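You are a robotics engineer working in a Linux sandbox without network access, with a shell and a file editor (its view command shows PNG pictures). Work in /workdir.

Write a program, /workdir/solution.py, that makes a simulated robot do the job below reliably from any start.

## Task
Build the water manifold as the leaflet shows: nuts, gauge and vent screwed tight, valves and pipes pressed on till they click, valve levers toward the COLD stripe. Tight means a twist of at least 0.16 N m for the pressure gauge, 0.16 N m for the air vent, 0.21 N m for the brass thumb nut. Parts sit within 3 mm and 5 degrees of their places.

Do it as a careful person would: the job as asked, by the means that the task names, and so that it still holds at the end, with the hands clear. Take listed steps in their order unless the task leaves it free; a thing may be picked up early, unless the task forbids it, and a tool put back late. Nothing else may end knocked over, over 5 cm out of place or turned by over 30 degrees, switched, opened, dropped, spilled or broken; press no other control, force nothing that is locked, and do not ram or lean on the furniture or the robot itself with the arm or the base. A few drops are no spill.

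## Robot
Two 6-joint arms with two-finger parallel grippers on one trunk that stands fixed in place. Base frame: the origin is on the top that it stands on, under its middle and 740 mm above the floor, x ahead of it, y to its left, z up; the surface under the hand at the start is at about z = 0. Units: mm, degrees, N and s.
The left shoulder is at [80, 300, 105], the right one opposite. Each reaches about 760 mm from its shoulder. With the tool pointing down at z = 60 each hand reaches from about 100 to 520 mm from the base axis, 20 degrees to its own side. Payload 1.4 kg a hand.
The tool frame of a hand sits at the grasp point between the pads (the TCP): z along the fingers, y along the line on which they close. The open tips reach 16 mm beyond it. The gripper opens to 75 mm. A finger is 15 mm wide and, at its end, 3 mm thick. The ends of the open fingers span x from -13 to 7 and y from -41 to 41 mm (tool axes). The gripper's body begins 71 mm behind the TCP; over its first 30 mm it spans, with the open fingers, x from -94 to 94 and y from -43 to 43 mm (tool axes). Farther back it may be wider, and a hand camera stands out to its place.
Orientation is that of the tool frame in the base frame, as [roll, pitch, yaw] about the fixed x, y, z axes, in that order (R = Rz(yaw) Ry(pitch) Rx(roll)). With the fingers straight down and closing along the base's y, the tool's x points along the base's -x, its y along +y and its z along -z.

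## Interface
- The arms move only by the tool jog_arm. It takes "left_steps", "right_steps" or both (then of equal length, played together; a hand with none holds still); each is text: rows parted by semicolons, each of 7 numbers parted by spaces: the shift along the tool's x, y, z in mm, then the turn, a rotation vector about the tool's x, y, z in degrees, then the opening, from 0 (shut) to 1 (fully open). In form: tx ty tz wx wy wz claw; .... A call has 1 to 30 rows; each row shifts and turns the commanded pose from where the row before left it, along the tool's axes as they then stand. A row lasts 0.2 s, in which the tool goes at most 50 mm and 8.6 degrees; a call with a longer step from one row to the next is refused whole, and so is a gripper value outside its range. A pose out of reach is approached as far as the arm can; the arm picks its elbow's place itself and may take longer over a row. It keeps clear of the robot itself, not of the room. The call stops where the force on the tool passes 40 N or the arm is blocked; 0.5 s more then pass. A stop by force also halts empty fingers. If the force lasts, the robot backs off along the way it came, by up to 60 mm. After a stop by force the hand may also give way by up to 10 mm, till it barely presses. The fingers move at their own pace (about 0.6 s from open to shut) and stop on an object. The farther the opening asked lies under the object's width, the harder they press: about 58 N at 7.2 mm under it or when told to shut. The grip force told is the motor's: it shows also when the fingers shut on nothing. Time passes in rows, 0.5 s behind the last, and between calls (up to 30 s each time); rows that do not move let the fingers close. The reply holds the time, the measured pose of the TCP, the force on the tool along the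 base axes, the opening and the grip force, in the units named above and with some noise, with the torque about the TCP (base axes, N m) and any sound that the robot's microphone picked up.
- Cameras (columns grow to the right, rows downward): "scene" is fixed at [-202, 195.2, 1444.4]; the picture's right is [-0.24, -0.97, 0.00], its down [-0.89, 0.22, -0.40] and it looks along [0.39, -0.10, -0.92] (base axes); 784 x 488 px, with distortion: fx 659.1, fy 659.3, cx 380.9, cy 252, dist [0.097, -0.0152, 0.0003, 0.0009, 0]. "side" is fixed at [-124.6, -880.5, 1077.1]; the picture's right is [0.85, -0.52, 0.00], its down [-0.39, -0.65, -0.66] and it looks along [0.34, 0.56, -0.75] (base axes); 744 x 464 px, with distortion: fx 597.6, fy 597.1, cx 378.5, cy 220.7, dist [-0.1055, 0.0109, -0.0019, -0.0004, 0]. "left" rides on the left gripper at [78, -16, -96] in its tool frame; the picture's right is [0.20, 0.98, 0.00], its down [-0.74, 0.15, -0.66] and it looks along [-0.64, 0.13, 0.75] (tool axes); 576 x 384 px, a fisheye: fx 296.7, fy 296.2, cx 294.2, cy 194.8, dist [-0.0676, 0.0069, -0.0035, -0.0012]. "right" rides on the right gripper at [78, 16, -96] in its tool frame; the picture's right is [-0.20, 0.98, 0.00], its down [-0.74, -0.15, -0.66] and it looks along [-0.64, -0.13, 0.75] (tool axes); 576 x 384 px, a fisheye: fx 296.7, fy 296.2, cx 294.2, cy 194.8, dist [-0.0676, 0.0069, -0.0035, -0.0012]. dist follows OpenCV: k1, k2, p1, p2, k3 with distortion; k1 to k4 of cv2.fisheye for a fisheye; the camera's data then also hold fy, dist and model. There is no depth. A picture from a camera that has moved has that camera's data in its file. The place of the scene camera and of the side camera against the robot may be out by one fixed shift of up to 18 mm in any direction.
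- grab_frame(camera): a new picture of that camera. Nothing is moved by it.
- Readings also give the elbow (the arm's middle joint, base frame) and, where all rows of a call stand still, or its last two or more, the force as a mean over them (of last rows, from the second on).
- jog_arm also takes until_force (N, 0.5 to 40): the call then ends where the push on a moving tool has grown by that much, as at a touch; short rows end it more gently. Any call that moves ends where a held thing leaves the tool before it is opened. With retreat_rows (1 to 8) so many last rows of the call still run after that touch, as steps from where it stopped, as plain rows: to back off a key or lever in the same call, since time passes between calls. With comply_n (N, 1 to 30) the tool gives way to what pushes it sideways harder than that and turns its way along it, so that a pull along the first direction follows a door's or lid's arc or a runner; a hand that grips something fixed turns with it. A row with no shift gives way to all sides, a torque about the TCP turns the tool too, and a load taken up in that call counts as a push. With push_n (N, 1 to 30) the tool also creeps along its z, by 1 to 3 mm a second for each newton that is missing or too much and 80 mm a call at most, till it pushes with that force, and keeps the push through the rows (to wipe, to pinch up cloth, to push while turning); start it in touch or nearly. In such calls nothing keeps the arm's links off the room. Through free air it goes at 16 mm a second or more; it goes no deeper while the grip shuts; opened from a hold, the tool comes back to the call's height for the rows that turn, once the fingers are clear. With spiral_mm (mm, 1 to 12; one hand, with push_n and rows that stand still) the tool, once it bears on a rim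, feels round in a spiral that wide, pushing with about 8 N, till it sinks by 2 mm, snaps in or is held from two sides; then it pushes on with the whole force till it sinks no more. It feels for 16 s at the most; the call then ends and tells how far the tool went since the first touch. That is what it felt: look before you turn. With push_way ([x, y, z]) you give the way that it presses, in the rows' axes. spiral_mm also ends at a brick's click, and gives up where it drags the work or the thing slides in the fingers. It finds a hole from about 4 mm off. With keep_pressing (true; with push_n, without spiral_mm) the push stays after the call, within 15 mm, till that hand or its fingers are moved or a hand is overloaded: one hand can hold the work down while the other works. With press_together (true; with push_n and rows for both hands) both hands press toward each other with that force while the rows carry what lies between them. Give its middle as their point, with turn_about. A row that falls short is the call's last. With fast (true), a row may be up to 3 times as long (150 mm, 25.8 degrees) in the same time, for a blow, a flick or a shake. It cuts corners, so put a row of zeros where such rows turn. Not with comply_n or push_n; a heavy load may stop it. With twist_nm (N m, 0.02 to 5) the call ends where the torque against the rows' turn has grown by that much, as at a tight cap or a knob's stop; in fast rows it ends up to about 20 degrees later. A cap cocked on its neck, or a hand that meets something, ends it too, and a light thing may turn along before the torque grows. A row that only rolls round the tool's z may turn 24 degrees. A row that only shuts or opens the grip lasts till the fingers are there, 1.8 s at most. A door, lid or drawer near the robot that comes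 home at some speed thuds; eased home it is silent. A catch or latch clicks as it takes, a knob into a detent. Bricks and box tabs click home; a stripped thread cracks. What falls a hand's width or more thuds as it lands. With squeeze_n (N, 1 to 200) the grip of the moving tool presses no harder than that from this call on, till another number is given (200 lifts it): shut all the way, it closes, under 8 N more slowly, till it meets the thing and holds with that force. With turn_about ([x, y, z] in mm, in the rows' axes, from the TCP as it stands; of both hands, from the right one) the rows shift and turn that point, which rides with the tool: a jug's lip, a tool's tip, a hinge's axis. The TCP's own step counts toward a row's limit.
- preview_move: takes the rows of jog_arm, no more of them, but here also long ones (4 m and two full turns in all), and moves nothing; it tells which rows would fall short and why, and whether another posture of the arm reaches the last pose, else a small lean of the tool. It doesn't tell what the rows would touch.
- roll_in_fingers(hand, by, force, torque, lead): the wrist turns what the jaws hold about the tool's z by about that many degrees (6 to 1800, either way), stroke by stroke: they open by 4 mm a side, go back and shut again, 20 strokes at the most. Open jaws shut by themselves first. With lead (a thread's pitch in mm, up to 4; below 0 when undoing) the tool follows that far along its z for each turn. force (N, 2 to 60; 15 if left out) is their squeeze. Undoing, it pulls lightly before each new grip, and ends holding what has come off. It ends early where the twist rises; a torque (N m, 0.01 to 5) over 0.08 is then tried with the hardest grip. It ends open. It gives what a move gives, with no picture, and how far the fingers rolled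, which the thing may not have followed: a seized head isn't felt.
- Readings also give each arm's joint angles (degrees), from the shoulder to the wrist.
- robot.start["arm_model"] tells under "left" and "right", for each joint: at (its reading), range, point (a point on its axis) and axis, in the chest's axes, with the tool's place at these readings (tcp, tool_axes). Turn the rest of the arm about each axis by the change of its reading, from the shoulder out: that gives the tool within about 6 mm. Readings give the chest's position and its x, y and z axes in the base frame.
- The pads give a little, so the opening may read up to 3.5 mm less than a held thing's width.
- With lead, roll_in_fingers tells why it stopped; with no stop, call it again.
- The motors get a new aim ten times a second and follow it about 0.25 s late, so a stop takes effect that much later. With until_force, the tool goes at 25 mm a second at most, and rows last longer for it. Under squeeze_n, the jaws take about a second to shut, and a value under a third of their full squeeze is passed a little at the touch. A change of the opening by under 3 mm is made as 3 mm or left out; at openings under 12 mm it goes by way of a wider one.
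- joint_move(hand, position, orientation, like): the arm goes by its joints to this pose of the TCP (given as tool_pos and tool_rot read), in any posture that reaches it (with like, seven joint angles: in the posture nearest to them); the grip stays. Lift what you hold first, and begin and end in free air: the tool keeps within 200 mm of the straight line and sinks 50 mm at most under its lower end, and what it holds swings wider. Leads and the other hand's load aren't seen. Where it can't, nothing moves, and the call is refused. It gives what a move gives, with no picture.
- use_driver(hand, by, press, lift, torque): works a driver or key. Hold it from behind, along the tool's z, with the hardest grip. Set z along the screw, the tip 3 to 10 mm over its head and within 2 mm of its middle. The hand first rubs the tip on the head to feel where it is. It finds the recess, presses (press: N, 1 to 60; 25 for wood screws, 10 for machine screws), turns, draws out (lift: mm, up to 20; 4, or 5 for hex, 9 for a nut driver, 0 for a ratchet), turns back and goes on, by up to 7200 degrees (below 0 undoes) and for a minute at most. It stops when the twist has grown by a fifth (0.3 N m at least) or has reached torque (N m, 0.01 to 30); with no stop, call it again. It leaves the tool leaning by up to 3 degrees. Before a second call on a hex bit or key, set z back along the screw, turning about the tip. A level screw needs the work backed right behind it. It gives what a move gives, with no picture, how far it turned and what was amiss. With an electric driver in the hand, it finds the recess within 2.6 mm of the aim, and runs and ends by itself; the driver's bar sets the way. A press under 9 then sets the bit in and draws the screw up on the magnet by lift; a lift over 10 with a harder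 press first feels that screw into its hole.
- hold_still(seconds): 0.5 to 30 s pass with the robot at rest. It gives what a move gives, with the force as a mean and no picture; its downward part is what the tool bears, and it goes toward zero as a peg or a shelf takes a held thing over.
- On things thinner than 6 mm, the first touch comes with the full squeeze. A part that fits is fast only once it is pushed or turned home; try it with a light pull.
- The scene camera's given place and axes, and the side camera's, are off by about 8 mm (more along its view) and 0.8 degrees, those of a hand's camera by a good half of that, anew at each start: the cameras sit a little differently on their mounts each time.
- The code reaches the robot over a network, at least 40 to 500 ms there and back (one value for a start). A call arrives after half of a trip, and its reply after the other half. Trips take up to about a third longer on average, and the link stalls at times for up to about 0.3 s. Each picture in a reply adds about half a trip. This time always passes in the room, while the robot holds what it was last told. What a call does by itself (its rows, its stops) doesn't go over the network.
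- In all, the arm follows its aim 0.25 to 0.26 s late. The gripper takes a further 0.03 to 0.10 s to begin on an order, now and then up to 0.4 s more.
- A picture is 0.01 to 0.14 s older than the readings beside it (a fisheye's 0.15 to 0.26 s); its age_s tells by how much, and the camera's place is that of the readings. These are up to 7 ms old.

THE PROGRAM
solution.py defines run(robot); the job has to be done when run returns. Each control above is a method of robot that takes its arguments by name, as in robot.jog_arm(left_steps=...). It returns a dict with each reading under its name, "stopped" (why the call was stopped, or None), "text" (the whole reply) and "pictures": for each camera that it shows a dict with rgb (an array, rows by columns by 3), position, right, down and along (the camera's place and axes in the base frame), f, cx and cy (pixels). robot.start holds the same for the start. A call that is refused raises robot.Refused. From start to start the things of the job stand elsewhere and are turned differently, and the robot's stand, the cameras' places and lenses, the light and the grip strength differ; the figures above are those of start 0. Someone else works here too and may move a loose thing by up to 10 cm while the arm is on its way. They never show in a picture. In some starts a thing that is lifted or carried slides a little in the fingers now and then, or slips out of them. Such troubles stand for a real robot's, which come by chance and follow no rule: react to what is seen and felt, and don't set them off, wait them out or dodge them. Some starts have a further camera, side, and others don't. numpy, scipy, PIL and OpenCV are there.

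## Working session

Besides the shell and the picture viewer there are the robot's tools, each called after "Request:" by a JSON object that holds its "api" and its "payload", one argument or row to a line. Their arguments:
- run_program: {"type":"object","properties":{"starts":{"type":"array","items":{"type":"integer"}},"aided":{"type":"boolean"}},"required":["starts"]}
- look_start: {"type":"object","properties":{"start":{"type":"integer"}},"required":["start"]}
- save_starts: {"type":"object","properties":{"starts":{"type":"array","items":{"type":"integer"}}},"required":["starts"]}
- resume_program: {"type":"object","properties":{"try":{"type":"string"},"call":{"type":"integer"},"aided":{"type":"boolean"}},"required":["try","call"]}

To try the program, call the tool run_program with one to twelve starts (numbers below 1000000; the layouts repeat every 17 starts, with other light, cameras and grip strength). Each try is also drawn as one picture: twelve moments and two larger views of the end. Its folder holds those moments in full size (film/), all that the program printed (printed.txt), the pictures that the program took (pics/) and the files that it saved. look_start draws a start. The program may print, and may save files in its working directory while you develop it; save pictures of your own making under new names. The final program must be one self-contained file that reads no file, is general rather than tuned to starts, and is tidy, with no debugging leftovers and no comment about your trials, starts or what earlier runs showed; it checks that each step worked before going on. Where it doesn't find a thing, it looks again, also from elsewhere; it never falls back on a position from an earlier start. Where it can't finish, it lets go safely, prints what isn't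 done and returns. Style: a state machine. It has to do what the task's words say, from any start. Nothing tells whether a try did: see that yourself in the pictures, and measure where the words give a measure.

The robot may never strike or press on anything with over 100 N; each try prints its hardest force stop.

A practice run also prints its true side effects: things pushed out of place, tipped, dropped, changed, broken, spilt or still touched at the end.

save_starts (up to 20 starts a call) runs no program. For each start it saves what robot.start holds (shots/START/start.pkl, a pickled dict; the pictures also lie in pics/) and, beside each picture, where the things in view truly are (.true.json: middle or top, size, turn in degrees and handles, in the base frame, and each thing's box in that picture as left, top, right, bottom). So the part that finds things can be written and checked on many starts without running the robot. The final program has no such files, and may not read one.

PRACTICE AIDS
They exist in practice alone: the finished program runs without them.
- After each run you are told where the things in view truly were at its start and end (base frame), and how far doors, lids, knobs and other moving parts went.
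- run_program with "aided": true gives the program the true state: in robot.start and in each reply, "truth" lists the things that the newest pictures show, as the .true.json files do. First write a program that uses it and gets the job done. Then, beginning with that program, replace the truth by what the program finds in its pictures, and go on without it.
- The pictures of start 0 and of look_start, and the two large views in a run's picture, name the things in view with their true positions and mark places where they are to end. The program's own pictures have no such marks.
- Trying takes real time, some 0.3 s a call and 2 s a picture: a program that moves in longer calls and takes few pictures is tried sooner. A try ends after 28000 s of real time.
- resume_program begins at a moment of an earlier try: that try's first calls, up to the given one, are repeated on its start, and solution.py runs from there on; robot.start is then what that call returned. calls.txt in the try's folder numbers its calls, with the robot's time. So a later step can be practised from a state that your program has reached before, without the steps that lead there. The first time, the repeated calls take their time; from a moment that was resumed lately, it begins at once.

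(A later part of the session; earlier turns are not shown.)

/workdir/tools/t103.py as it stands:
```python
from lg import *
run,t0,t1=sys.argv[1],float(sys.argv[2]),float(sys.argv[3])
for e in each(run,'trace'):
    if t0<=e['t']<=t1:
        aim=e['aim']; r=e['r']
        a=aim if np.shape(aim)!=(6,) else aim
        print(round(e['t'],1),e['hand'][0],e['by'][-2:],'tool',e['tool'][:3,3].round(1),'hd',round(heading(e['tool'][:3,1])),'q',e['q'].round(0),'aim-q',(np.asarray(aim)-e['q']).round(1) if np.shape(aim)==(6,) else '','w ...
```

```bash
cd /workdir; sed -n 478,562p runs/022_start343/say.txt | cut -c1-260; python tools/t103.py 022_start343 1770 1826 | cut -c1-220
```

```text
[1696]    pressed True [-0.0, 0.1, 1.1]
[1700] CHECK 12:blue valve 
[1700]    #140 seat [('assembly', 0.61, 1314), ('blue bar', 0.45, 310)] [0.3, -0.1, 1.1, -0.2, -0.1, -0.1]
[1700]    placed? fit 0.67 n98 share 0.59 vis 1.00 [-0.1, -0.5, 1.7, 0.2, 0.2, -0.0] turned 0 fast True
[1700] PICK 13:blue valve ([605.0, -538.6, 10.8], 0.56)
[1700]    route right grip 166 [0.0, 0.0, 12.0] tilt 30 finish 999 onward 46
[1715]    #141 took q0.71 [606.5, -538.3, 13.1] width 37.4 F [-7.9, 4.1, -3.0]
[1715] CARRY 13:blue valve 
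[1715]    #142 feel 0.66 [-1.3, 0.5, -1.6] [-0.7, -0.5, -1.5]
[1715]    stop at [290.0, -68.0, 12.5]
[1724]    #143 feel 0.64 [0.1, 0.1, -0.3] [-0.5, -0.3, 0.3]
[1732] PICK 13:blue valve ([283.5, -38.7, 11.0], 0.45)
[1732]    route left grip 122  tilt 45 finish 999 onward 22
[1739]    anchor False
[1750]    #144 took q0.56 [284.7, -30.8, 11.1] width 37.1 F [-0.4, -1.0, -2.1]
[1750] CARRY 13:blue valve 
[1750]    #145 feel 0.54 [-0.7, -0.3, 0.1] [0.3, -0.5, -0.9]
[1750]    stop at [170.0, -20.0, 0.0]
[1759]    #146 feel 0.58 [-0.6, -0.2, 0.5] [-0.0, -0.0, 1.7]
[1766] PICK 13:blue valve ([171.4, -25.2, 28.0], 0.45)
[1766]    route right grip 3  tilt 0 finish 1 onward 1
[1772]    anchor False
[1783]    #147 took q0.68 [170.4, -29.8, 29.7] width 24.1 F [1.1, 0.1, -1.6]
[1783] CARRY 13:blue valve 
[1783]    #148 feel 0.78 [0.7, 0.2, -2.4] [0.4, -0.6, 0.1]
[1783] ENTER 13:blue valve 
[1792]    #149 feel 0.70 [0.3, 0.1, -0.4] [0.1, -0.3, 0.1]
[1792]    #149 seat [('assembly', 0.64, 1149), ('blue bar', 0.54, 164)] [-0.0, -0.2, 0.7, -0.0, -0.1, -0.1]
[1796]    peck [-0.1, 0.3, 11.8] tilt 1 F [1.8, -0.8, 6.8]
[1799]    exert 22 tool [290.3, -291.8, 93.5] F [-0.2, 0.1, 21.0]
[1800]    exert 29 tool [288.8, -291.9, 89.2] F [0.0, 0.9, 25.7]
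[1802]    exert 36 tool [288.6, -292.1, 89.0] F [-2.6, -0.7, 30.7]
[1803]    exert 0 tool [291.2, -290.4, 95.3] F [0.6, -0.2, 1.4]
[1803]    pressed False [-0.6, 0.8, 1.2]
[1807] CHECK 13:blue valve 
[1807]    #150 seat [('assembly', 0.59, 1347), ('blue bar', 0.29, 231)] [0.3, -0.1, 0.9, -0.1, -0.0, 0.1]
[1807]    placed? fit 0.66 n100 share 0.62 vis 1.00 [-0.2, -0.8, 2.1, 0.3, 0.1, -0.2] turned 0 fast False
[1807] FASTEN 13:blue valve 
[1812]    #151 seat [('assembly', 0.55, 1122), ('blue bar', 0.12, 130)] [-0.5, 0.2, 0.4, -0.1, -0.0, -0.0]
[1818]    exert 26 tool [292.0, -292.1, 117.8] F [1.3, -0.2, 26.6]
[1819]    exert 34 tool [292.3, -292.1, 114.8] F [0.1, -0.6, 32.7]
[1820]    ! ['thumb', 'bear_down', 'exert'] stops so far: 1, the hardest at 43 N | stopped in row 4 (right hand): the force on the tool passed its limit at 43 N (the readings are from after the stop); the
[1820]    exert 50 tool [287.1, -290.7, 120.8] F [0.1, -0.1, 4.7]
[1824]    thumbed False
[1824] CHECK 13:blue valve 
[1825]    #152 seat [('assembly', 0.57, 1135), ('blue bar', 0.11, 133)] [0.1, 0.3, 0.8, 0.1, 0.0, -0.0]
[1825]    placed? fit 0.58 n103 share 0.54 vis 1.00 [0.8, -0.1, 0.8, -0.1, -0.0, -1.3] turned 0 fast False
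[1825] FASTEN 13:blue valve 
[1828]    anchor False
[1828]    #153 seat [('assembly', 0.56, 1136), ('blue bar', 0.12, 131)] [-0.4, 0.1, 0.3, -0.0, -0.1, -0.0]
[1834]    exert 26 tool [292.2, -291.5, 117.9] F [0.5, -1.1, 27.8]
[1835]    exert 34 tool [292.4, -291.7, 115.0] F [2.0, -0.8, 32.7]
[1836]    ! ['thumb', 'bear_down', 'exert'] stops so far: 2, the hardest at 44 N | stopped in row 4 (right hand): the force on the tool passed its limit at 44 N (the readings are from after the stop); the
[1836]    exert 50 tool [286.2, -290.0, 120.7] F [-1.3, -0.2, 4.0]
[1840]    thumbed False
[1840] CHECK 13:blue valve 
[1841]    #154 seat [('assembly', 0.56, 1150), ('blue bar', 0.09, 133)] [0.2, -0.2, 0.7, 0.1, -0.0, 0.0]
[1841]    placed? fit 0.54 n95 share 0.56 vis 1.00 [0.8, -0.1, 0.7, -0.2, 0.0, -1.0] turned 0 fast False
[1841] FASTEN 13:blue valve 
[1844]    anchor False
[1844]    #155 seat [('assembly', 0.55, 1120), ('blue bar', 0.09, 123)] [-0.5, 0.4, 0.3, -0.0, -0.0, -0.1]
[1850]    exert 26 tool [293.3, -290.7, 117.7] F [0.3, 0.2, 26.3]
[1851]    exert 34 tool [292.8, -290.6, 115.1] F [-0.1, -0.4, 33.6]
[1853]    ! ['thumb', 'bear_down', 'exert'] stops so far: 3, the hardest at 44 N | stopped in row 4 (right hand): the force on the tool passed its limit at 42 N (the readings are from after the stop); the
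[1853]    exert 50 tool [287.7, -289.2, 120.7] F [-0.5, 0.6, 3.6]
[1856]    thumbed False
[1856] CHECK 13:blue valve 
[1857]    #156 seat [('assembly', 0.56, 1148), ('blue bar', 0.1, 136)] [0.3, -0.0, 0.7, 0.2, -0.1, 0.0]
[1857]    placed? fit 0.59 n99 share 0.54 vis 1.00 [0.8, -0.1, 0.8, 0.0, 0.1, -1.4] turned 0 fast False
[1857] FASTEN 13:blue valve 
[1857] PICK 14:red pipe ([421.4, -545.1, 48.0], 0.45)
[1857]    route right grip 7  tilt 10 finish 2 onward 2
[1863]    anchor False
[1870]    #157 took q0.45 [421.1, -547.6, 48.0] width 14.8 F [-3.5, 3.1, -1.8]
[1870] CARRY 14:red pipe 
[1870]    #158 feel 0.73 [0.5, -0.3, -2.0] [0.1, 0.4, 0.2]
[1870] ENTER 14:red pipe 
[1872]    #159 feel 0.76 [0.2, 0.0, -0.5] [-0.0, -0.5, 0.0]
[1872]    #159 seat [('assembly', 0.63, 414), ('red valve', 0.57, 76)] [-1.0, -0.1, 0.4, -0.1, -0.1, 0.3]
[1876]    peck [0.1, -0.6, 6.1] tilt 10 F [3.9, -0.9, 2.0]
[1879]    exert 22 tool [406.1, -366.5, 128.7] F [-2.3, 0.2, 17.2]
[1880]    ! ['press', 'bear_down', 'exert'] heard: snap | stops so far: 3, the hardest at 44 N
[1880]    exert 29 tool [406.3, -366.7, 126.2] F [-2.7, -0.7, 22.9]
[1881]    exert 0 tool [406.4, -366.8, 130.5] F [-1.8, -0.9, -0.6]
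[1881]    pressed True [0.3, 0.6, -1.7]
1771.5 l ['go', 'follow'] tool [302.5 295.4 640.5] hd 87 q [  0. -36.  95. -15.  90.  -0.] aim-q  w 57.2 F [0.0, 1.2, -2.3]  []
1772.2 r ['go', 'anchor'] tool [ 320.6 -301.3  626.8] hd 93 q [ -1. -35.  95. -15.  90.   1.] aim-q  w 57.2 F [0.0, -1.1, 2.8]  []
1776.1 r ['go', 'follow'] tool [173.1 -17.4 105.1] hd -149 q [ 75.  11.  96.  67.  90. -49.] aim-q  w 74.9 F [0.3, -1.2, 0.2]  []
1778.6 r ['take', 'settle'] tool [166.9 -25.5  81. ] hd -146 q [ 77.  12. 100.  64.  92. -49.] aim-q  w 45.0 F [0.4, 0.1, 1.7]  []
1780.0 r ['take', 'glide'] tool [167.2 -26.   49.9] hd -146 q [ 77.  14. 106.  57.  92. -49.] aim-q  w 45.0 F [-0.5, -0.2, 2.1]  []
1781.0 r ['take', 'set_opening'] tool [167.3 -26.2  49.1] hd -146 q [ 77.  14. 106.  57.  92. -49.] aim-q  w 24.1 F [0.4, 0.5, 2.5]  []
1782.6 r ['take', 'glide'] tool [167.  -26.9  81.4] hd -146 q [ 77.  12. 100.  65.  92. -50.] aim-q  w 24.1 F [1.1, 0.1, -1.6]  []
1789.4 r ['go', 'follow'] tool [ 286.  -239.4  139.9] hd 40 q [  7.  -8. 109.  73.  91.  55.] aim-q  w 24.1 F [0.0, -0.2, -0.9]  []
1792.0 r ['go', 'follow'] tool [ 292.2 -290.7  145.2] hd 1 q [ -8. -14. 113.  75.  90.  78.] aim-q  w 24.1 F [1.5, -0.3, 0.2]  []
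1794.5 r ['peck', 'settle'] tool [ 291.5 -292.5  116.3] hd 0 q [ -7. -11. 117.  71.  92.  80.] aim-q  w 24.1 F [-0.3, -0.9, 0.7]  []
1796.2 r ['peck', 'glide'] tool [ 291.7 -291.4  105.9] hd 0 q [ -7. -11. 119.  69.  92.  80.] aim-q  w 24.1 F [1.8, -0.8, 6.8]  []
1797.4 r ['press', 'glide'] tool [ 291.5 -291.   101.6] hd 0 q [ -7. -11. 120.  68.  92.  80.] aim-q  w 24.1 F [1.0, -1.9, 7.1]  []
1798.8 r ['bear_down', 'exert'] tool [ 290.3 -291.8   93.5] hd 0 q [ -7. -10. 121.  67.  92.  80.] aim-q  w 24.1 F [-0.2, 0.1, 21.0]  []
1800.3 r ['bear_down', 'exert'] tool [ 288.8 -291.9   89.2] hd 0 q [ -7. -10. 122.  66.  92.  80.] aim-q  w 24.1 F [0.0, 0.9, 25.7]  []
1801.9 r ['bear_down', 'exert'] tool [ 288.6 -292.1   89. ] hd 0 q [ -7. -10. 122.  66.  92.  80.] aim-q  w 24.1 F [-2.6, -0.7, 30.7]  []
1803.0 r ['bear_down', 'exert'] tool [ 291.2 -290.4   95.3] hd 0 q [ -7. -11. 121.  66.  92.  80.] aim-q  w 24.1 F [0.6, -0.2, 1.4]  []
1804.1 r ['withdraw', 'relax'] tool [ 291.6 -290.4   95.5] hd 0 q [ -7. -11. 121.  66.  92.  80.] aim-q  w 24.1 F [1.6, -0.6, 1.4]  []
1805.1 r ['withdraw', 'set_opening'] tool [ 291.3 -290.4   95.5] hd 0 q [ -7. -11. 121.  66.  92.  80.] aim-q  w 44.3 F [0.8, 0.4, 0.9]  []
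1806.9 r ['withdraw', 'glide'] tool [ 289.6 -290.1  129.4] hd 0 q [ -7. -11. 114.  75.  92.  80.] aim-q  w 44.3 F [-0.7, 0.3, -1.5]  []
1811.9 r ['go', 'follow'] tool [ 291.  -292.8  166.2] hd 76 q [-0. -4. 99. 79. 90. 11.] aim-q  w 74.9 F [-2.2, -0.2, -2.3]  []
1814.3 r ['come_over', 'settle'] tool [ 293.2 -291.6  142.9] hd 75 q [  1.  -1. 102.  77.  93.  14.] aim-q  w 13.7 F [0.4, 0.2, 1.1]  []
1816.1 r ['thumb', 'glide'] tool [ 293.1 -291.4  121. ] hd 75 q [  1.  -1. 107.  72.  92.  14.] aim-q  w 13.7 F [2.2, -0.4, 4.3]  []
1817.5 r ['bear_down', 'exert'] tool [ 292.  -292.1  117.8] hd 75 q [  1.  -1. 107.  72.  93.  14.] aim-q  w 13.7 F [1.3, -0.2, 26.6]  []
1818.9 r ['bear_down', 'exert'] tool [ 292.3 -292.1  114.8] hd 75 q [  1.  -1. 108.  71.  93.  14.] aim-q  w 13.7 F [0.1, -0.6, 32.7]  []
1820.2 r ['bear_down', 'exert'] tool [ 287.1 -290.7  120.8] hd 75 q [  1.  -1. 107.  73.  92.  14.] aim-q  w 13.7 F [0.1, -0.1, 4.7] stopped in row 4 (right hand): the force on the to ['stops so far: 1, the hardest at 43
1821.2 r ['thumb', 'set_opening'] tool [ 288.3 -290.8  120.9] hd 75 q [  1.  -1. 107.  73.  92.  14.] aim-q  w 0.0 F [-0.3, 1.2, 3.4]  ['stops so far: 1, the hardest at 43 N']
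1822.8 r ['thumb', 'glide'] tool [ 297.7 -293.5  138.1] hd 75 q [  1.  -1. 103.  75.  93.  14.] aim-q  w 0.0 F [-0.3, -0.1, -2.0]  ['stops so far: 1, the hardest at 43 N']
1824.0 r ['thumb', 'set_opening'] tool [ 297.3 -294.1  138.4] hd 75 q [  1.  -1. 103.  75.  93.  14.] aim-q  w 50.4 F [-2.4, -0.5, -0.2]  ['stops so far: 1, the hardest at 43 N']
1824.8 r ['look', 'picture'] tool [ 297.3 -294.1  138.5] hd 75 q [  1.  -1. 103.  75.  93.  14.] aim-q  w 50.4 F [-1.7, 0.2, -1.1]  ['stops so far: 1, the hardest at 43 N']
```

```bash
cd /workdir; cat src/04_parts.py
```

```text
# ------------------------------------------------------------------------------------- parts

ALONG_X, ALONG_Y = turn("y", 90), turn("x", -90)
PLATE_TOP, BAR_TOP, SADDLE_X, BAR_Y, SADDLE_FLOOR, STUD_TOP = 6.0, 41.8, 128.0, 37.5, 16.0, 67.0
STUB_XS, NIPPLE_X = (-84.0, -28.0, 28.0), 84.0
FINGER_SECTIONS = ((16, 5.0, 5.8, -4.0, 0.0, 2.8), (12.5, 8.5, 5.6, -9.6, 0.2, 3.8),
                   (-8.4, 10.3, 5.4, -27.7, 0.8, 7.5), (-21.2, 6.0, 5.6, -39.7, 1.8, 12.3),
                   (-48, 6.1, 5.5, -63.9, 3.5, 23.8), (-62, 8.0, 7.5, -70.0, 3.5, 45.0))


def finger_corners(opening, s):
    """The four corners of each section of one finger, in the tool's frame."""
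    return np.array([[(front, s * (opening / 2 + inner), z), (edge, s * (opening / 2 + outer), z),
                      (back, s * (opening / 2 + inner + 2), z), (back, s * (opening / 2 + inner), z)]
                     for z, front, edge, back, inner, outer in FINGER_SECTIONS])


@functools.cache
def gripper_solids(opening):
    solids = [box((-94, 2), (-48, 48), (-100, -60), BLACK, traced=False)]
    for s in (-1, 1):
        solids += [Solid(np.vstack(pair), BLACK, traced=k < 4)
                   for k, pair in enumerate(itertools.pairwise(finger_corners(opening, s)))]
    return solids


ARM_SOLIDS = [[box(*spans, BLACK, traced=False)] for spans in (
    ((-45, 65), (-45, 45), (-100, 45)), ((-45, 45), (-48, 48), (-45, 305)), ((-100, 40), (-45, 45), (-40, 285)),
    ((-45, 45), (-50, 50), (-40, 110)), ((-100, 5), (-50, 50), (-190, -50)), ((0, 100), (-40, 40), (-125, -85)))]
STAND = [drum(125, (0, 40), BLACK, shift(-5), 12, traced=False),
         *(box((5, 105), (s * 195, s * 405), (0, 8), BLACK, traced=False) for s in (-1, 1)),
         *(drum(110, (0, 150), BLACK, shift(60, s * 300), 12, traced=False) for s in (-1, 1))]


def arm_bodies(side, q):
    """Rough boxes round the links of an arm, to know what it hides in a picture."""
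    frames = link_frames(side, q)
    return list(zip([*ARM_SOLIDS, gripper_solids(75)], frames[:4] + 3 * frames[6:]))


def either_way(*tilts):
    return sorted({s * tilt for s in (-1, 1) for tilt in tilts})


def grips(point, spins, tilts, width, depth=6.0, cost=0.0, frame=np.eye(4)):
    """Grips round a point of a part, from above its z axis or tilted about the closing line.

    The point lies between the pads by the given depth beyond the TCP; with no depth, the lowest
    corner of the fingertips is level with it.
    """
    spin, tilt = grid(spins, tilts).T
    poses = shift(*point) @ frame @ turn("z", spin) @ turn("y", 180 - tilt) @ shift(1.0, 0.0, -(depth or 12))
    if depth is None:
        poses[:, 2, 3] += point[2] - apply(poses, finger_corners(width, 1).reshape(-1, 3))[..., 2].min(1)
    return [(T, width, cost) for T in poses]


class Kind:
    """A sort of part: its shape, the ways it can lie and be gripped, and the turns that don't matter.

    A rest is its pose when it lies at the table's origin, and a lean one in which it is propped up.
    Marks are the places of its colours by which it is first noticed. A stop is a pose in which it
    may be let go on the table, with the rest that it then comes to. After a half turn about its flip
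    axis a part looks much the same, but need not fit that way, so it is kept the way round that it came.
    """

    def __init__(self, name, solids, rests, marks, holds=(), spins=1, flip=None, yaw_step=15, leans=(),
                 stops=None, weight=0.9):
        self.name, self.solids, self.marks, self.weight = name, solids, marks, weight
        self.rests, self.plain_rests = [*rests, *leans], len(rests)
        self.stops = stops or [(rest, rest) for rest in rests[:2]]
        self.round, self.yaw_step = spins > 2, yaw_step
        corners = np.vstack([solid.points for solid in solids])
        self.middle = (corners.min(0) + corners.max(0)) / 2
        self.top, self.radius = corners[:, 2].max(), norm(corners - self.middle).max()
        self.symmetries = turn("z", np.arange(spins) * 360 / spins)
        self.over = shift(*self.middle * UP) @ turn(flip, 180) @ shift(*-self.middle * UP) if flip else None
        self.likenesses = np.concatenate([self.symmetries, self.symmetries @ self.over]) if flip else self.symmetries
        self.grips, self.widths, self.grip_costs = (np.array([hold[k] for hold in holds]) for k in range(3))
        self.skin = Skin(solids, np.clip(self.radius / 11, 2.2, 5.0))
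        self.hull = thinned(np.vstack([corners, self.skin.points]), 9.0)

    def resting(self, T):
        """The plain rest on the table that is nearest to a pose, and whether it is close to it."""
        spun = T @ turn("z", heading(T[2, :2]) + 180) if self.round and abs(T[2, 2]) < 0.97 else T
        poses, rests = spun @ self.likenesses, np.array(self.rests[:self.plain_rests])
        leans = angle_between(poses[:, None, 2, :3], rests[:, 2, :3])
        i, j = np.unravel_index(leans.argmin(), leans.shape)
        middle = apply(T, self.middle)
        level = turned_about(middle, swing(poses[i, :3, :3] @ rests[j, 2, :3], UP)) @ T
        drop = middle[2] - apply(rests[j], self.middle)[2]
        return shift(z=-drop) @ level, leans[i, j] < 7 and abs(drop) < 3.5


def end_to_end(length, cost):
    """Grips on both ends of a round part that lies on its side."""
    return grips((0, 0, length / 2), (90, 270), (0,), length, 10, cost, turn("y", -90))


def lying(height, middle, roll=0.0):
    """The rest of a part whose z axis lies level, along the table's x."""
    return shift(z=height) @ turn("x", roll) @ ALONG_X @ shift(z=-middle)


def on_table(solids, T):
    """The pose raised or lowered until the solids just touch the table."""
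    return shift(z=-min(apply(T, solid.points)[:, 2].min() for solid in solids)) @ T


def plate_kind():
    """The plate's x runs toward the inlets and its y toward the HOT stripe."""
    solids = [box((-169.5, 169.5), (-77.8, 77.8), (5, 6), GREY),
              box((-95, 95), (59.1, 75), (6, 6.3), RED),
              box((-95, 95), (-75, -59.1), (6, 6.3), BLUE)]
    for x in (-SADDLE_X, SADDLE_X):
        def prism(section):
            return Solid([(x + dx, y, z) for dx in (-10.9, 10.9) for y, z in section], BLACK)

        block = (23.6, SADDLE_FLOOR), (23.6, 36), (19.6, 40)
        post = (51.4, SADDLE_FLOOR), (51.4, 36), (55.5, 40), (61.8, 40), (61.8, SADDLE_FLOOR)
        solids += [box((x - 10.9, x + 10.9), (-61.8, 61.8), (6, SADDLE_FLOOR), BLACK),
                   prism([(s * y, z) for s in (-1, 1) for y, z in block]),
                   drum(8, (40, STUD_TOP), GREY, shift(x))]
        for s in (-1, 1):
            solids.append(prism([(s * y, z) for y, z in post]))
            solids += [box((x + k * 12, x + k * 15.8), (s * 56.3, s * 61.8), (30, 49.7), BLACK)
                       for k in (-1, 1)]
    marks = [(colour, (x, y, 6)) for colour, y in ((RED, 67), (BLUE, -67)) for x in (-50, -25, 0, 25, 50)]
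    return Kind("plate", solids, [np.eye(4)], marks, yaw_step=4)


def bar_kind(colour):
    axis = shift(z=15.2) @ ALONG_X
    solids = [box((-145.3, 145.3), (-12.4, 12.4), (2.6, 27.3), WOOD, traced=False),
              box((-145.3, 145.3), (-12.4, 12.4), (27.3, 27.8), GREY),
              drum(24.3, (-153.9, -145.3), BRASS, axis, 6), drum(24.3, (145.3, 151.2), BRASS, axis, 6),
              drum(18.2, (151.2, 172.3), COPPER, axis), drum(11.6, (34.6, 43), BRASS, shift(NIPPLE_X))]
    solids += [box((s * 104.1, s * 115.8), (-14.9, 14.9), (0, 30.3), colour) for s in (-1, 1)]
    solids += [drum(22.6, (27.8, 34.6), BRASS, shift(x), 6, 30) for x in (*STUB_XS, NIPPLE_X)]
    for x in STUB_XS:
        solids += [drum(15.7, (34.6, 52.6), COPPER, shift(x)), drum((15.7, 13), (52.6, 54), COPPER, shift(x)),
                   drum(8.4, (54, 54.2), BLACK, shift(x))]
    holds = [hold for x, cost in ((4, 0), (-22, 3), (30, 3), (-50, 10), (56, 10))
             for hold in grips((x, 0, 14), (0, 180), range(-30, 31, 10), 25, cost=cost)]
    holds += [hold for s in (-1, 1) for hold in grips((0, 3 * s, 15.2), (0, 180), (-20, 0, 20), 25, 12, 6,
                                                     turn("x", -90 * s))]
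    rests = [on_table(solids, turn("x", roll)) for roll in (0, -90, 90)]
    stops = [(on_table(solids, turn("x", roll)), rests[0]) for roll in (0, -32, 32)]
    return Kind(f"{NAMES[colour]} bar", solids, rests, [(colour, (x, 0, 25)) for x in (-110, 110)],
                holds, 1, "z", 3, stops=stops, weight=5.3)


def clamp_kind():
    solids = [box((-10.95, 10.95), (-60.8, 60.8), (0, 11.7), BLACK)]
    places = ((0, 0), (-14, 4), (14, 4), (-30, 16), (30, 16))
    holds = [hold for y, cost in places for hold in grips((0, y, 2.5), (90,), range(-40, 41, 10), 22, None, cost)]
    holds += [hold for y, cost in places
              for hold in grips((-1, y, 5.85), (90, 270), (-30, -15, 0, 15, 30), 12, 16, cost, turn("y", -90))]
    rests = [np.eye(4), shift(z=11) @ ALONG_X @ shift(z=-6)]
    leans = [on_table(solids, turn("x", lean)) for lean in (-30, -14, 14, 30)]
    stops = [(rests[0], rests[0]), (on_table(solids, turn("y", 47)), shift(-4))]
    return Kind("clamp", solids, rests, [(BLACK, (0, 0, 6))], holds, 2, "y", 6, leans, stops)


def nut_kind():
    solids = [drum(27.2, (0.1, 13.9), BRASS), drum(7.5, (-0.1, 14.1), BLACK, traced=False)]
    holds = grips((0, 0, 3.5), (0,), either_way(0, 5, 10, 20, 30, 40), 28, None)
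    holds += grips((0, 0, 7), (0,), either_way(55, 60), 28, 10, 4) + end_to_end(14, 6)
    return Kind("nut", solids, [np.eye(4), lying(14, 7)], [(BRASS, (0, 0, 7))], holds, 24, "y",
                stops=[(np.eye(4), np.eye(4))])


def gauge_kind():
    solids = [drum(21.5, (0, 14.6), BRASS), drum(39.2, (14.6, 34.6), BLACK, traced=0.3),
              drum(36.3, (34.6, 34.8), GREY)]
    holds = grips((0, 0, 26), (0,), range(-60, 61, 5), 40, 8)
    holds += grips((0, 0, 24), (0,), either_way(75, 90), 40, 8, 2)
    holds += grips((0, 0, 21), (0,), either_way(120, 130, 140, 150), 40, 9, 2)
    holds += end_to_end(35, 6)
    rests = [np.eye(4), lying(20, 24), shift(z=35) @ turn("y", 180)]
    return Kind("gauge", solids, rests, [(GREY, (0, 0, 35)), (BRASS, (0, 0, 7)), (BLACK, (0, 0, 24))], holds, 24,
                leans=[on_table(solids, turn("y", 58))])


def vent_kind():
    solids = [drum(20.8, (0, 15.2), BRASS), drum(29.4, (15.2, 43.6), BRASS),
              drum((29.4, 26.8), (43.6, 44.8), BRASS), drum(10.2, (44.8, 54.4), RED)]
    holds = grips((0, 0, 36), (0,), range(-60, 61, 5), 30, 7)
    holds += grips((0, 0, 30), (0,), either_way(75, 90, 105, 120, 135), 30)
    holds += [hold for z in (21, 30, 39) for hold in grips((0, 0, z), (0,), either_way(75, 90, 105), 30, 11, 8)]
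    holds += end_to_end(54, 6)
    leans = [shift(z=19) @ turn("y", lean) @ shift(z=-28) for lean in (70, 105)]
    return Kind("vent", solids, [np.eye(4), lying(15, 28)], [(BRASS, (0, 0, 26))], holds, 24, leans=leans)


def valve_kind(colour):
    """A valve's lever lies toward its -y, where the camera is to see it. It comes lying with its x up."""
    solids = [drum(24.4, (0.7, 55.3), BRASS), drum(25.2, (2.4, 7.2), colour), drum(25.2, (48.8, 53.6), colour),
              drum(15, (0.6, 55.4), WOOD, traced=False), drum(9.7, (-19, -12), BRASS, shift(z=28) @ ALONG_Y, 12),
              Solid([(s * x, y, 28 + k * z) for s in (-1, 1) for k in (-1, 1) for y in (-24.2, -18.9)
                     for x, z in ((6, 13), (3.3, 15.7))], colour)]
    holds = [hold for spin, cost in ((90, 0), (70, 1), (110, 1))
             for hold in grips((0, 0, 44), (spin,), range(-30, 31, 10), 25, 4, cost)]
    holds += grips((0, -6.2, 36), (0, 180), range(-30, 31, 10), 37.5, cost=2)
    for roll in (-15, 15):
        for z, tilts in ((36, (*range(30, 61, 5), 75, 90)), (20, (105, 120, 135, 150))):
            holds += grips((0, 0, z), (0, 180), either_way(*tilts), 38.5, 8.5, 2, turn("z", roll) @ shift(y=-6.6))
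        for tilts, depth, cost in (((0, 15, 28, 36, 44), 12, 4), ((42, 47, 51), 17, 12)):
            holds += grips((0, 0, 28), (90, 270), either_way(*tilts), 56, depth, cost,
                           turn("z", roll) @ turn("y", 6 * roll))
    over = turned_about((0, 0, 28), (0, 180, 0))
    rests = [np.eye(4), lying(12.5, 28, 15) @ over]
    return Kind(f"{NAMES[colour]} valve", solids, rests, [(BRASS, (0, 0, 28))], holds, 1, "y",
                stops=[(rest, rest) for rest in (*rests, over)])


@functools.cache
def rack_kind(holes):
    """The rack with pipes in these holes."""
    pipes = [drum(15.7, (38, 87), colour, shift(x, y)) for colour, x, y in holes]
    return Kind("rack", RACK_WOOD + pipes, [np.eye(4)], [(colour, (x, y, 65)) for colour, x, y in holes[:3]],
                yaw_step=5)


def pipe_kind(colour):
    holds = [hold for z in (48, 62) for hold in grips((0, 0, z), (0,), range(-60, 61, 10), 16, 4)]
    holds += grips((0, 0, 48), (0,), either_way(50, 60, 75, 90), 16, 9, 2)
    return Kind(f"{NAMES[colour]} pipe", [drum(15.7, (0.1, 79.9), colour)], [np.eye(4), lying(8, 40)],
                [(colour, (0, 0, 40))], holds, 24, "y", 10, weight=0.1)


NAMES = {RED: "red", BLUE: "blue"}
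RACK_HOLES = tuple((colour, x, y) for colour, y in ((RED, 24), (BLUE, -24)) for x in (-55, 0, 55))
RACK_WOOD = [box((-82, 155), (-48, 76), (0, 8), WOOD, traced=False),
             box((-81, 81), (-45, 45), (8, 38), WOOD, traced=False),
             *(drum(12, (8, 22), WOOD, shift(125, y), 8, traced=False) for y in (-16, 44))]
PLATE, CLAMP, NUT, GAUGE, VENT = plate_kind(), clamp_kind(), nut_kind(), gauge_kind(), vent_kind()
BARS, VALVES, PIPES = ({colour: make(colour) for colour in NAMES} for make in (bar_kind, valve_kind, pipe_kind))
SMALL_KINDS = [CLAMP, NUT, GAUGE, VENT, *VALVES.values()]
```

```bash
cd /workdir; for f in runs/0{1[5-9],2[0-9]}_start*/say.txt; do grep -H -E "pressed False|thumbed False|upside" $f | cut -c1-140; done; echo; cat runs/0{19,2[0-9]}_start*/say.txt | grep -E "thumbed True" | wc -l; cat runs/0{19,2[0-9]}_start*/say.txt | grep -E "pressed True" | wc -l
```

```text
runs/015_start72/say.txt:[829]    pressed False [1.2, -0.3, 1.7]
runs/015_start72/say.txt:[949]    pressed False [0.2, 0.4, 1.8]
runs/015_start78/say.txt:[697]   ## Setback the blue valve is upside down 
runs/015_start78/say.txt:[697] Setback in state ENTER: the blue valve is upside down
runs/015_start84/say.txt:[656]   ## Setback the blue valve is upside down 
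runs/015_start84/say.txt:[656] Setback in state ENTER: the blue valve is upside down
runs/016_start85/say.txt:[1710]    pressed False [0.5, 0.2, 1.7]
runs/016_start86/say.txt:[1774]    pressed False [0.5, 0.6, 1.1]
runs/016_start86/say.txt:[1822]    pressed False [0.4, 0.9, 1.8]
runs/016_start86/say.txt:[1888]    pressed False [0.8, 0.7, 1.1]
runs/016_start89/say.txt:[1690]    pressed False [0.4, 0.8, 1.9]
runs/016_start89/say.txt:[1739]    pressed False [-0.0, 0.1, 2.0]
runs/016_start89/say.txt:[1790]    pressed False [0.4, 0.6, 1.3]
runs/016_start89/say.txt:[1833]    pressed False [0.1, 0.7, 1.7]
runs/016_start89/say.txt:[1886]    pressed False [-0.0, 0.0, 2.3]
runs/016_start90/say.txt:[1690]    pressed False [0.3, 0.7, 1.8]
runs/016_start90/say.txt:[1753]    pressed False [0.3, 0.2, 2.1]
runs/016_start90/say.txt:[1799]    pressed False [0.2, -1.0, 1.0]
runs/016_start90/say.txt:[1873]    pressed False [0.0, 0.7, 2.1]
runs/016_start90/say.txt:[1925]    pressed False [0.0, -0.2, 2.0]
runs/016_start91/say.txt:[1626]    pressed False [-0.0, 0.3, 2.4]
runs/016_start91/say.txt:[1674]    pressed False [0.4, 0.2, 1.7]
runs/016_start91/say.txt:[1723]    pressed False [0.7, 0.5, 1.9]
runs/016_start91/say.txt:[1774]    pressed False [-0.2, 0.1, 3.7]
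runs/016_start91/say.txt:[1824]    pressed False [0.3, 0.5, 1.6]
runs/016_start94/say.txt:[1847]    pressed False [1.4, -0.3, 1.9]
runs/016_start94/say.txt:[1949]    pressed False [0.1, 0.4, 1.9]
runs/016_start95/say.txt:[1758]    pressed False [0.6, 0.2, 2.6]
runs/016_start95/say.txt:[1794]    pressed False [-0.0, -0.2, 2.0]
runs/016_start95/say.txt:[1937]    pressed False [0.4, 0.2, 1.8]
runs/016_start96/say.txt:[1816]    pressed False [0.0, 0.7, 0.9]
runs/016_start96/say.txt:[1879]    pressed False [0.3, 0.9, 1.8]
runs/016_start96/say.txt:[1940]    pressed False [-0.3, 0.7, 1.6]
runs/016_start96/say.txt:[2001]    pressed False [0.6, 0.8, 1.3]
runs/016_start96/say.txt:[2051]    pressed False [0.7, 0.4, 0.6]
runs/016_start96/say.txt:[2098]    pressed False [0.8, 0.9, 1.4]
runs/018_start100/say.txt:[1445]    pressed False [0.2, 0.4, 1.0]
runs/018_start100/say.txt:[1494]    pressed False [0.1, 0.9, 1.4]
runs/018_start100/say.txt:[1565]    pressed False [-0.2, 0.6, 2.2]
runs/018_start102/say.txt:[1620]    pressed False [0.2, 0.4, 2.9]
runs/018_start102/say.txt:[1730]    pressed False [0.2, 0.7, 2.0]
runs/018_start104/say.txt:[1776]    pressed False [0.1, 0.4, 1.8]
runs/018_start104/say.txt:[1830]    pressed False [0.6, 0.8, 2.2]
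runs/018_start104/say.txt:[1907]    pressed False [0.5, 0.3, 1.6]
runs/018_start106/say.txt:[1461]    pressed False [-0.4, 0.9, 2.0]
runs/018_start106/say.txt:[1513]    pressed False [0.1, -0.3, 5.2]
runs/018_start106/say.txt:[1564]    pressed False [0.3, 0.6, 0.7]
runs/018_start106/say.txt:[1603]    pressed False [0.2, 0.1, 1.0]
runs/018_start106/say.txt:[1660]    pressed False [0.3, 0.5, 0.7]
runs/018_start120/say.txt:[1635]    pressed False [0.4, 0.7, 1.3]
runs/018_start120/say.txt:[1692]    pressed False [0.7, 0.4, 0.7]
runs/018_start120/say.txt:[1769]    pressed False [-0.1, 0.2, 2.2]
runs/018_start128/say.txt:[1644]    pressed False [0.4, 0.4, 1.5]
runs/018_start128/say.txt:[1757]    pressed False [0.5, 0.4, 0.7]
runs/018_start97/say.txt:[1814]    pressed False [0.4, 0.3, 2.3]
runs/019_start205/say.txt:[1707]    pressed False [0.6, 0.7, 2.0]
runs/019_start205/say.txt:[1764]    pressed False [-0.1, 0.2, 2.2]
runs/019_start205/say.txt:[1842]    pressed False [0.6, 0.4, 1.7]
runs/019_start206/say.txt:[1556]    pressed False [-0.1, 0.3, 1.5]
runs/019_start206/say.txt:[1605]    pressed False [0.3, 0.5, 1.6]
runs/019_start206/say.txt:[1676]    pressed False [-0.3, 0.4, 1.6]
runs/019_start209/say.txt:[1592]    pressed False [0.6, 0.6, 1.6]
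runs/019_start209/say.txt:[1660]    pressed False [0.5, 0.8, 2.3]
runs/019_start209/say.txt:[1720]    pressed False [3.0, -1.4, 9.7]
runs/019_start209/say.txt:[1809]    pressed False [0.4, 0.5, 2.3]
runs/019_start209/say.txt:[1860]    pressed False [-0.0, 0.1, 2.5]
runs/019_start210/say.txt:[2042]    pressed False [0.2, 0.3, 3.0]
runs/019_start210/say.txt:[2114]    pressed False [0.5, 0.3, 2.0]
runs/019_start210/say.txt:[2165]    pressed False [0.3, 0.2, 2.1]
runs/019_start210/say.txt:[2241]    pressed False [0.3, 0.3, 1.5]
runs/019_start210/say.txt:[2294]    pressed False [-0.0, 0.5, 1.8]
runs/019_start213/say.txt:[1772]    pressed False [0.5, 0.6, 1.1]
runs/019_start213/say.txt:[1879]    pressed False [0.1, 0.8, 1.4]
runs/019_start214/say.txt:[1854]    pressed False [-0.1, -0.3, 7.6]
runs/019_start214/say.txt:[1901]    pressed False [1.0, 0.8, 2.2]
runs/019_start214/say.txt:[1986]    pressed False [-0.2, 0.3, 1.9]
runs/019_start214/say.txt:[2040]    pressed False [0.5, -0.3, 2.1]
runs/019_start215/say.txt:[1470]   ## Setback the red valve is upside down 
runs/019_start215/say.txt:[1470] Setback in state ENTER: the red valve is upside down
runs/019_start215/say.txt:[1878]    pressed False [0.3, 0.9, 1.6]
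runs/019_start215/say.txt:[1932]    pressed False [0.2, 0.2, 2.2]
runs/019_start215/say.txt:[1981]    pressed False [0.2, 0.7, 0.9]
runs/019_start215/say.txt:[2025]    pressed False [0.1, -0.8, 0.9]
runs/019_start215/say.txt:[2069]    pressed False [0.3, 0.7, 1.3]
runs/019_start215/say.txt:[2149]    pressed False [0.3, -0.1, 1.6]
runs/019_start220/say.txt:[1524]   ## Setback the red valve is upside down 
runs/019_start220/say.txt:[1524] Setback in state ENTER: the red valve is upside down
runs/019_start220/say.txt:[2036]    pressed False [0.0, 0.9, 0.9]
runs/020_start302/say.txt:[1119]   ## Setback the blue valve is upside down 
runs/020_start302/say.txt:[1119] Setback in state ENTER: the blue valve is upside down
runs/020_start306/say.txt:[1067]   ## Setback the blue valve is upside down 
runs/020_start306/say.txt:[1067] Setback in state ENTER: the blue valve is upside down
runs/020_start307/say.txt:[417]   ## Setback the blue valve is upside down 
runs/020_start307/say.txt:[417] Setback in state ENTER: the blue valve is upside down
runs/020_start308/say.txt:[1102]   ## Setback the blue valve is upside down 
runs/020_start308/say.txt:[1102] Setback in state ENTER: the blue valve is upside down
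runs/020_start311/say.txt:[525]    pressed False [-0.2, 0.4, 1.7]
runs/021_start320/say.txt:[1066]   ## Setback the red valve is upside down 
runs/021_start320/say.txt:[1066] Setback in state ENTER: the red valve is upside down
runs/021_start323/say.txt:[563]   ## Setback the blue valve is upside down 
runs/021_start323/say.txt:[563] Setback in state ENTER: the blue valve is upside down
runs/021_start323/say.txt:[754]   ## Setback the blue valve is upside down 
runs/021_start323/say.txt:[754] Setback in state ENTER: the blue valve is upside down
runs/021_start324/say.txt:[1120]   ## Setback the blue valve is upside down 
runs/021_start324/say.txt:[1120] Setback in state ENTER: the blue valve is upside down
runs/021_start327/say.txt:[831]   ## Setback the red valve is upside down 
runs/021_start327/say.txt:[831] Setback in state ENTER: the red valve is upside down
runs/021_start327/say.txt:[1059]    pressed False [0.3, 0.6, -0.1]
runs/022_start340/say.txt:[1738]    pressed False [0.8, 0.8, 0.7]
runs/022_start340/say.txt:[1857]    pressed False [0.1, 0.6, 1.8]
runs/022_start341/say.txt:[1906]    pressed False [0.2, 0.9, 1.0]
runs/022_start341/say.txt:[1968]    pressed False [0.2, 0.4, 0.6]
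runs/022_start341/say.txt:[2064]    pressed False [0.4, 0.3, 1.4]
runs/022_start342/say.txt:[1999]    pressed False [-0.0, 0.7, 0.4]
runs/022_start342/say.txt:[2065]    pressed False [0.2, 0.4, 1.9]
runs/022_start342/say.txt:[2154]    pressed False [-0.2, 0.6, 1.3]
runs/022_start343/say.txt:[1803]    pressed False [-0.6, 0.8, 1.2]
runs/022_start343/say.txt:[1824]    thumbed False
runs/022_start343/say.txt:[1840]    thumbed False
runs/022_start343/say.txt:[1856]    thumbed False
runs/022_start344/say.txt:[1307]   ## Setback the red valve is upside down 
runs/022_start344/say.txt:[1307] Setback in state ENTER: the red valve is upside down
runs/022_start344/say.txt:[1799]    pressed False [0.3, 0.4, 0.9]
runs/022_start344/say.txt:[1848]    pressed False [0.5, 1.1, 1.1]
runs/022_start344/say.txt:[1899]    pressed False [0.4, 0.3, 2.0]
runs/022_start344/say.txt:[1949]    pressed False [0.5, 0.7, 2.0]
runs/022_start344/say.txt:[1999]    pressed False [-0.3, 1.0, 1.6]
runs/022_start345/say.txt:[1376]   ## Setback the red valve is upside down 
runs/022_start345/say.txt:[1376] Setback in state ENTER: the red valve is upside down
runs/022_start352/say.txt:[1836]    pressed False [-0.3, 1.0, 0.3]
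runs/022_start355/say.txt:[1711]    pressed False [0.2, 0.7, 1.4]
runs/022_start355/say.txt:[1769]    pressed False [0.1, -0.2, 2.6]
runs/022_start355/say.txt:[1873]    pressed False [1.2, 0.3, 1.8]
runs/022_start356/say.txt:[1964]    pressed False [0.2, 0.4, 1.5]

49
249
```

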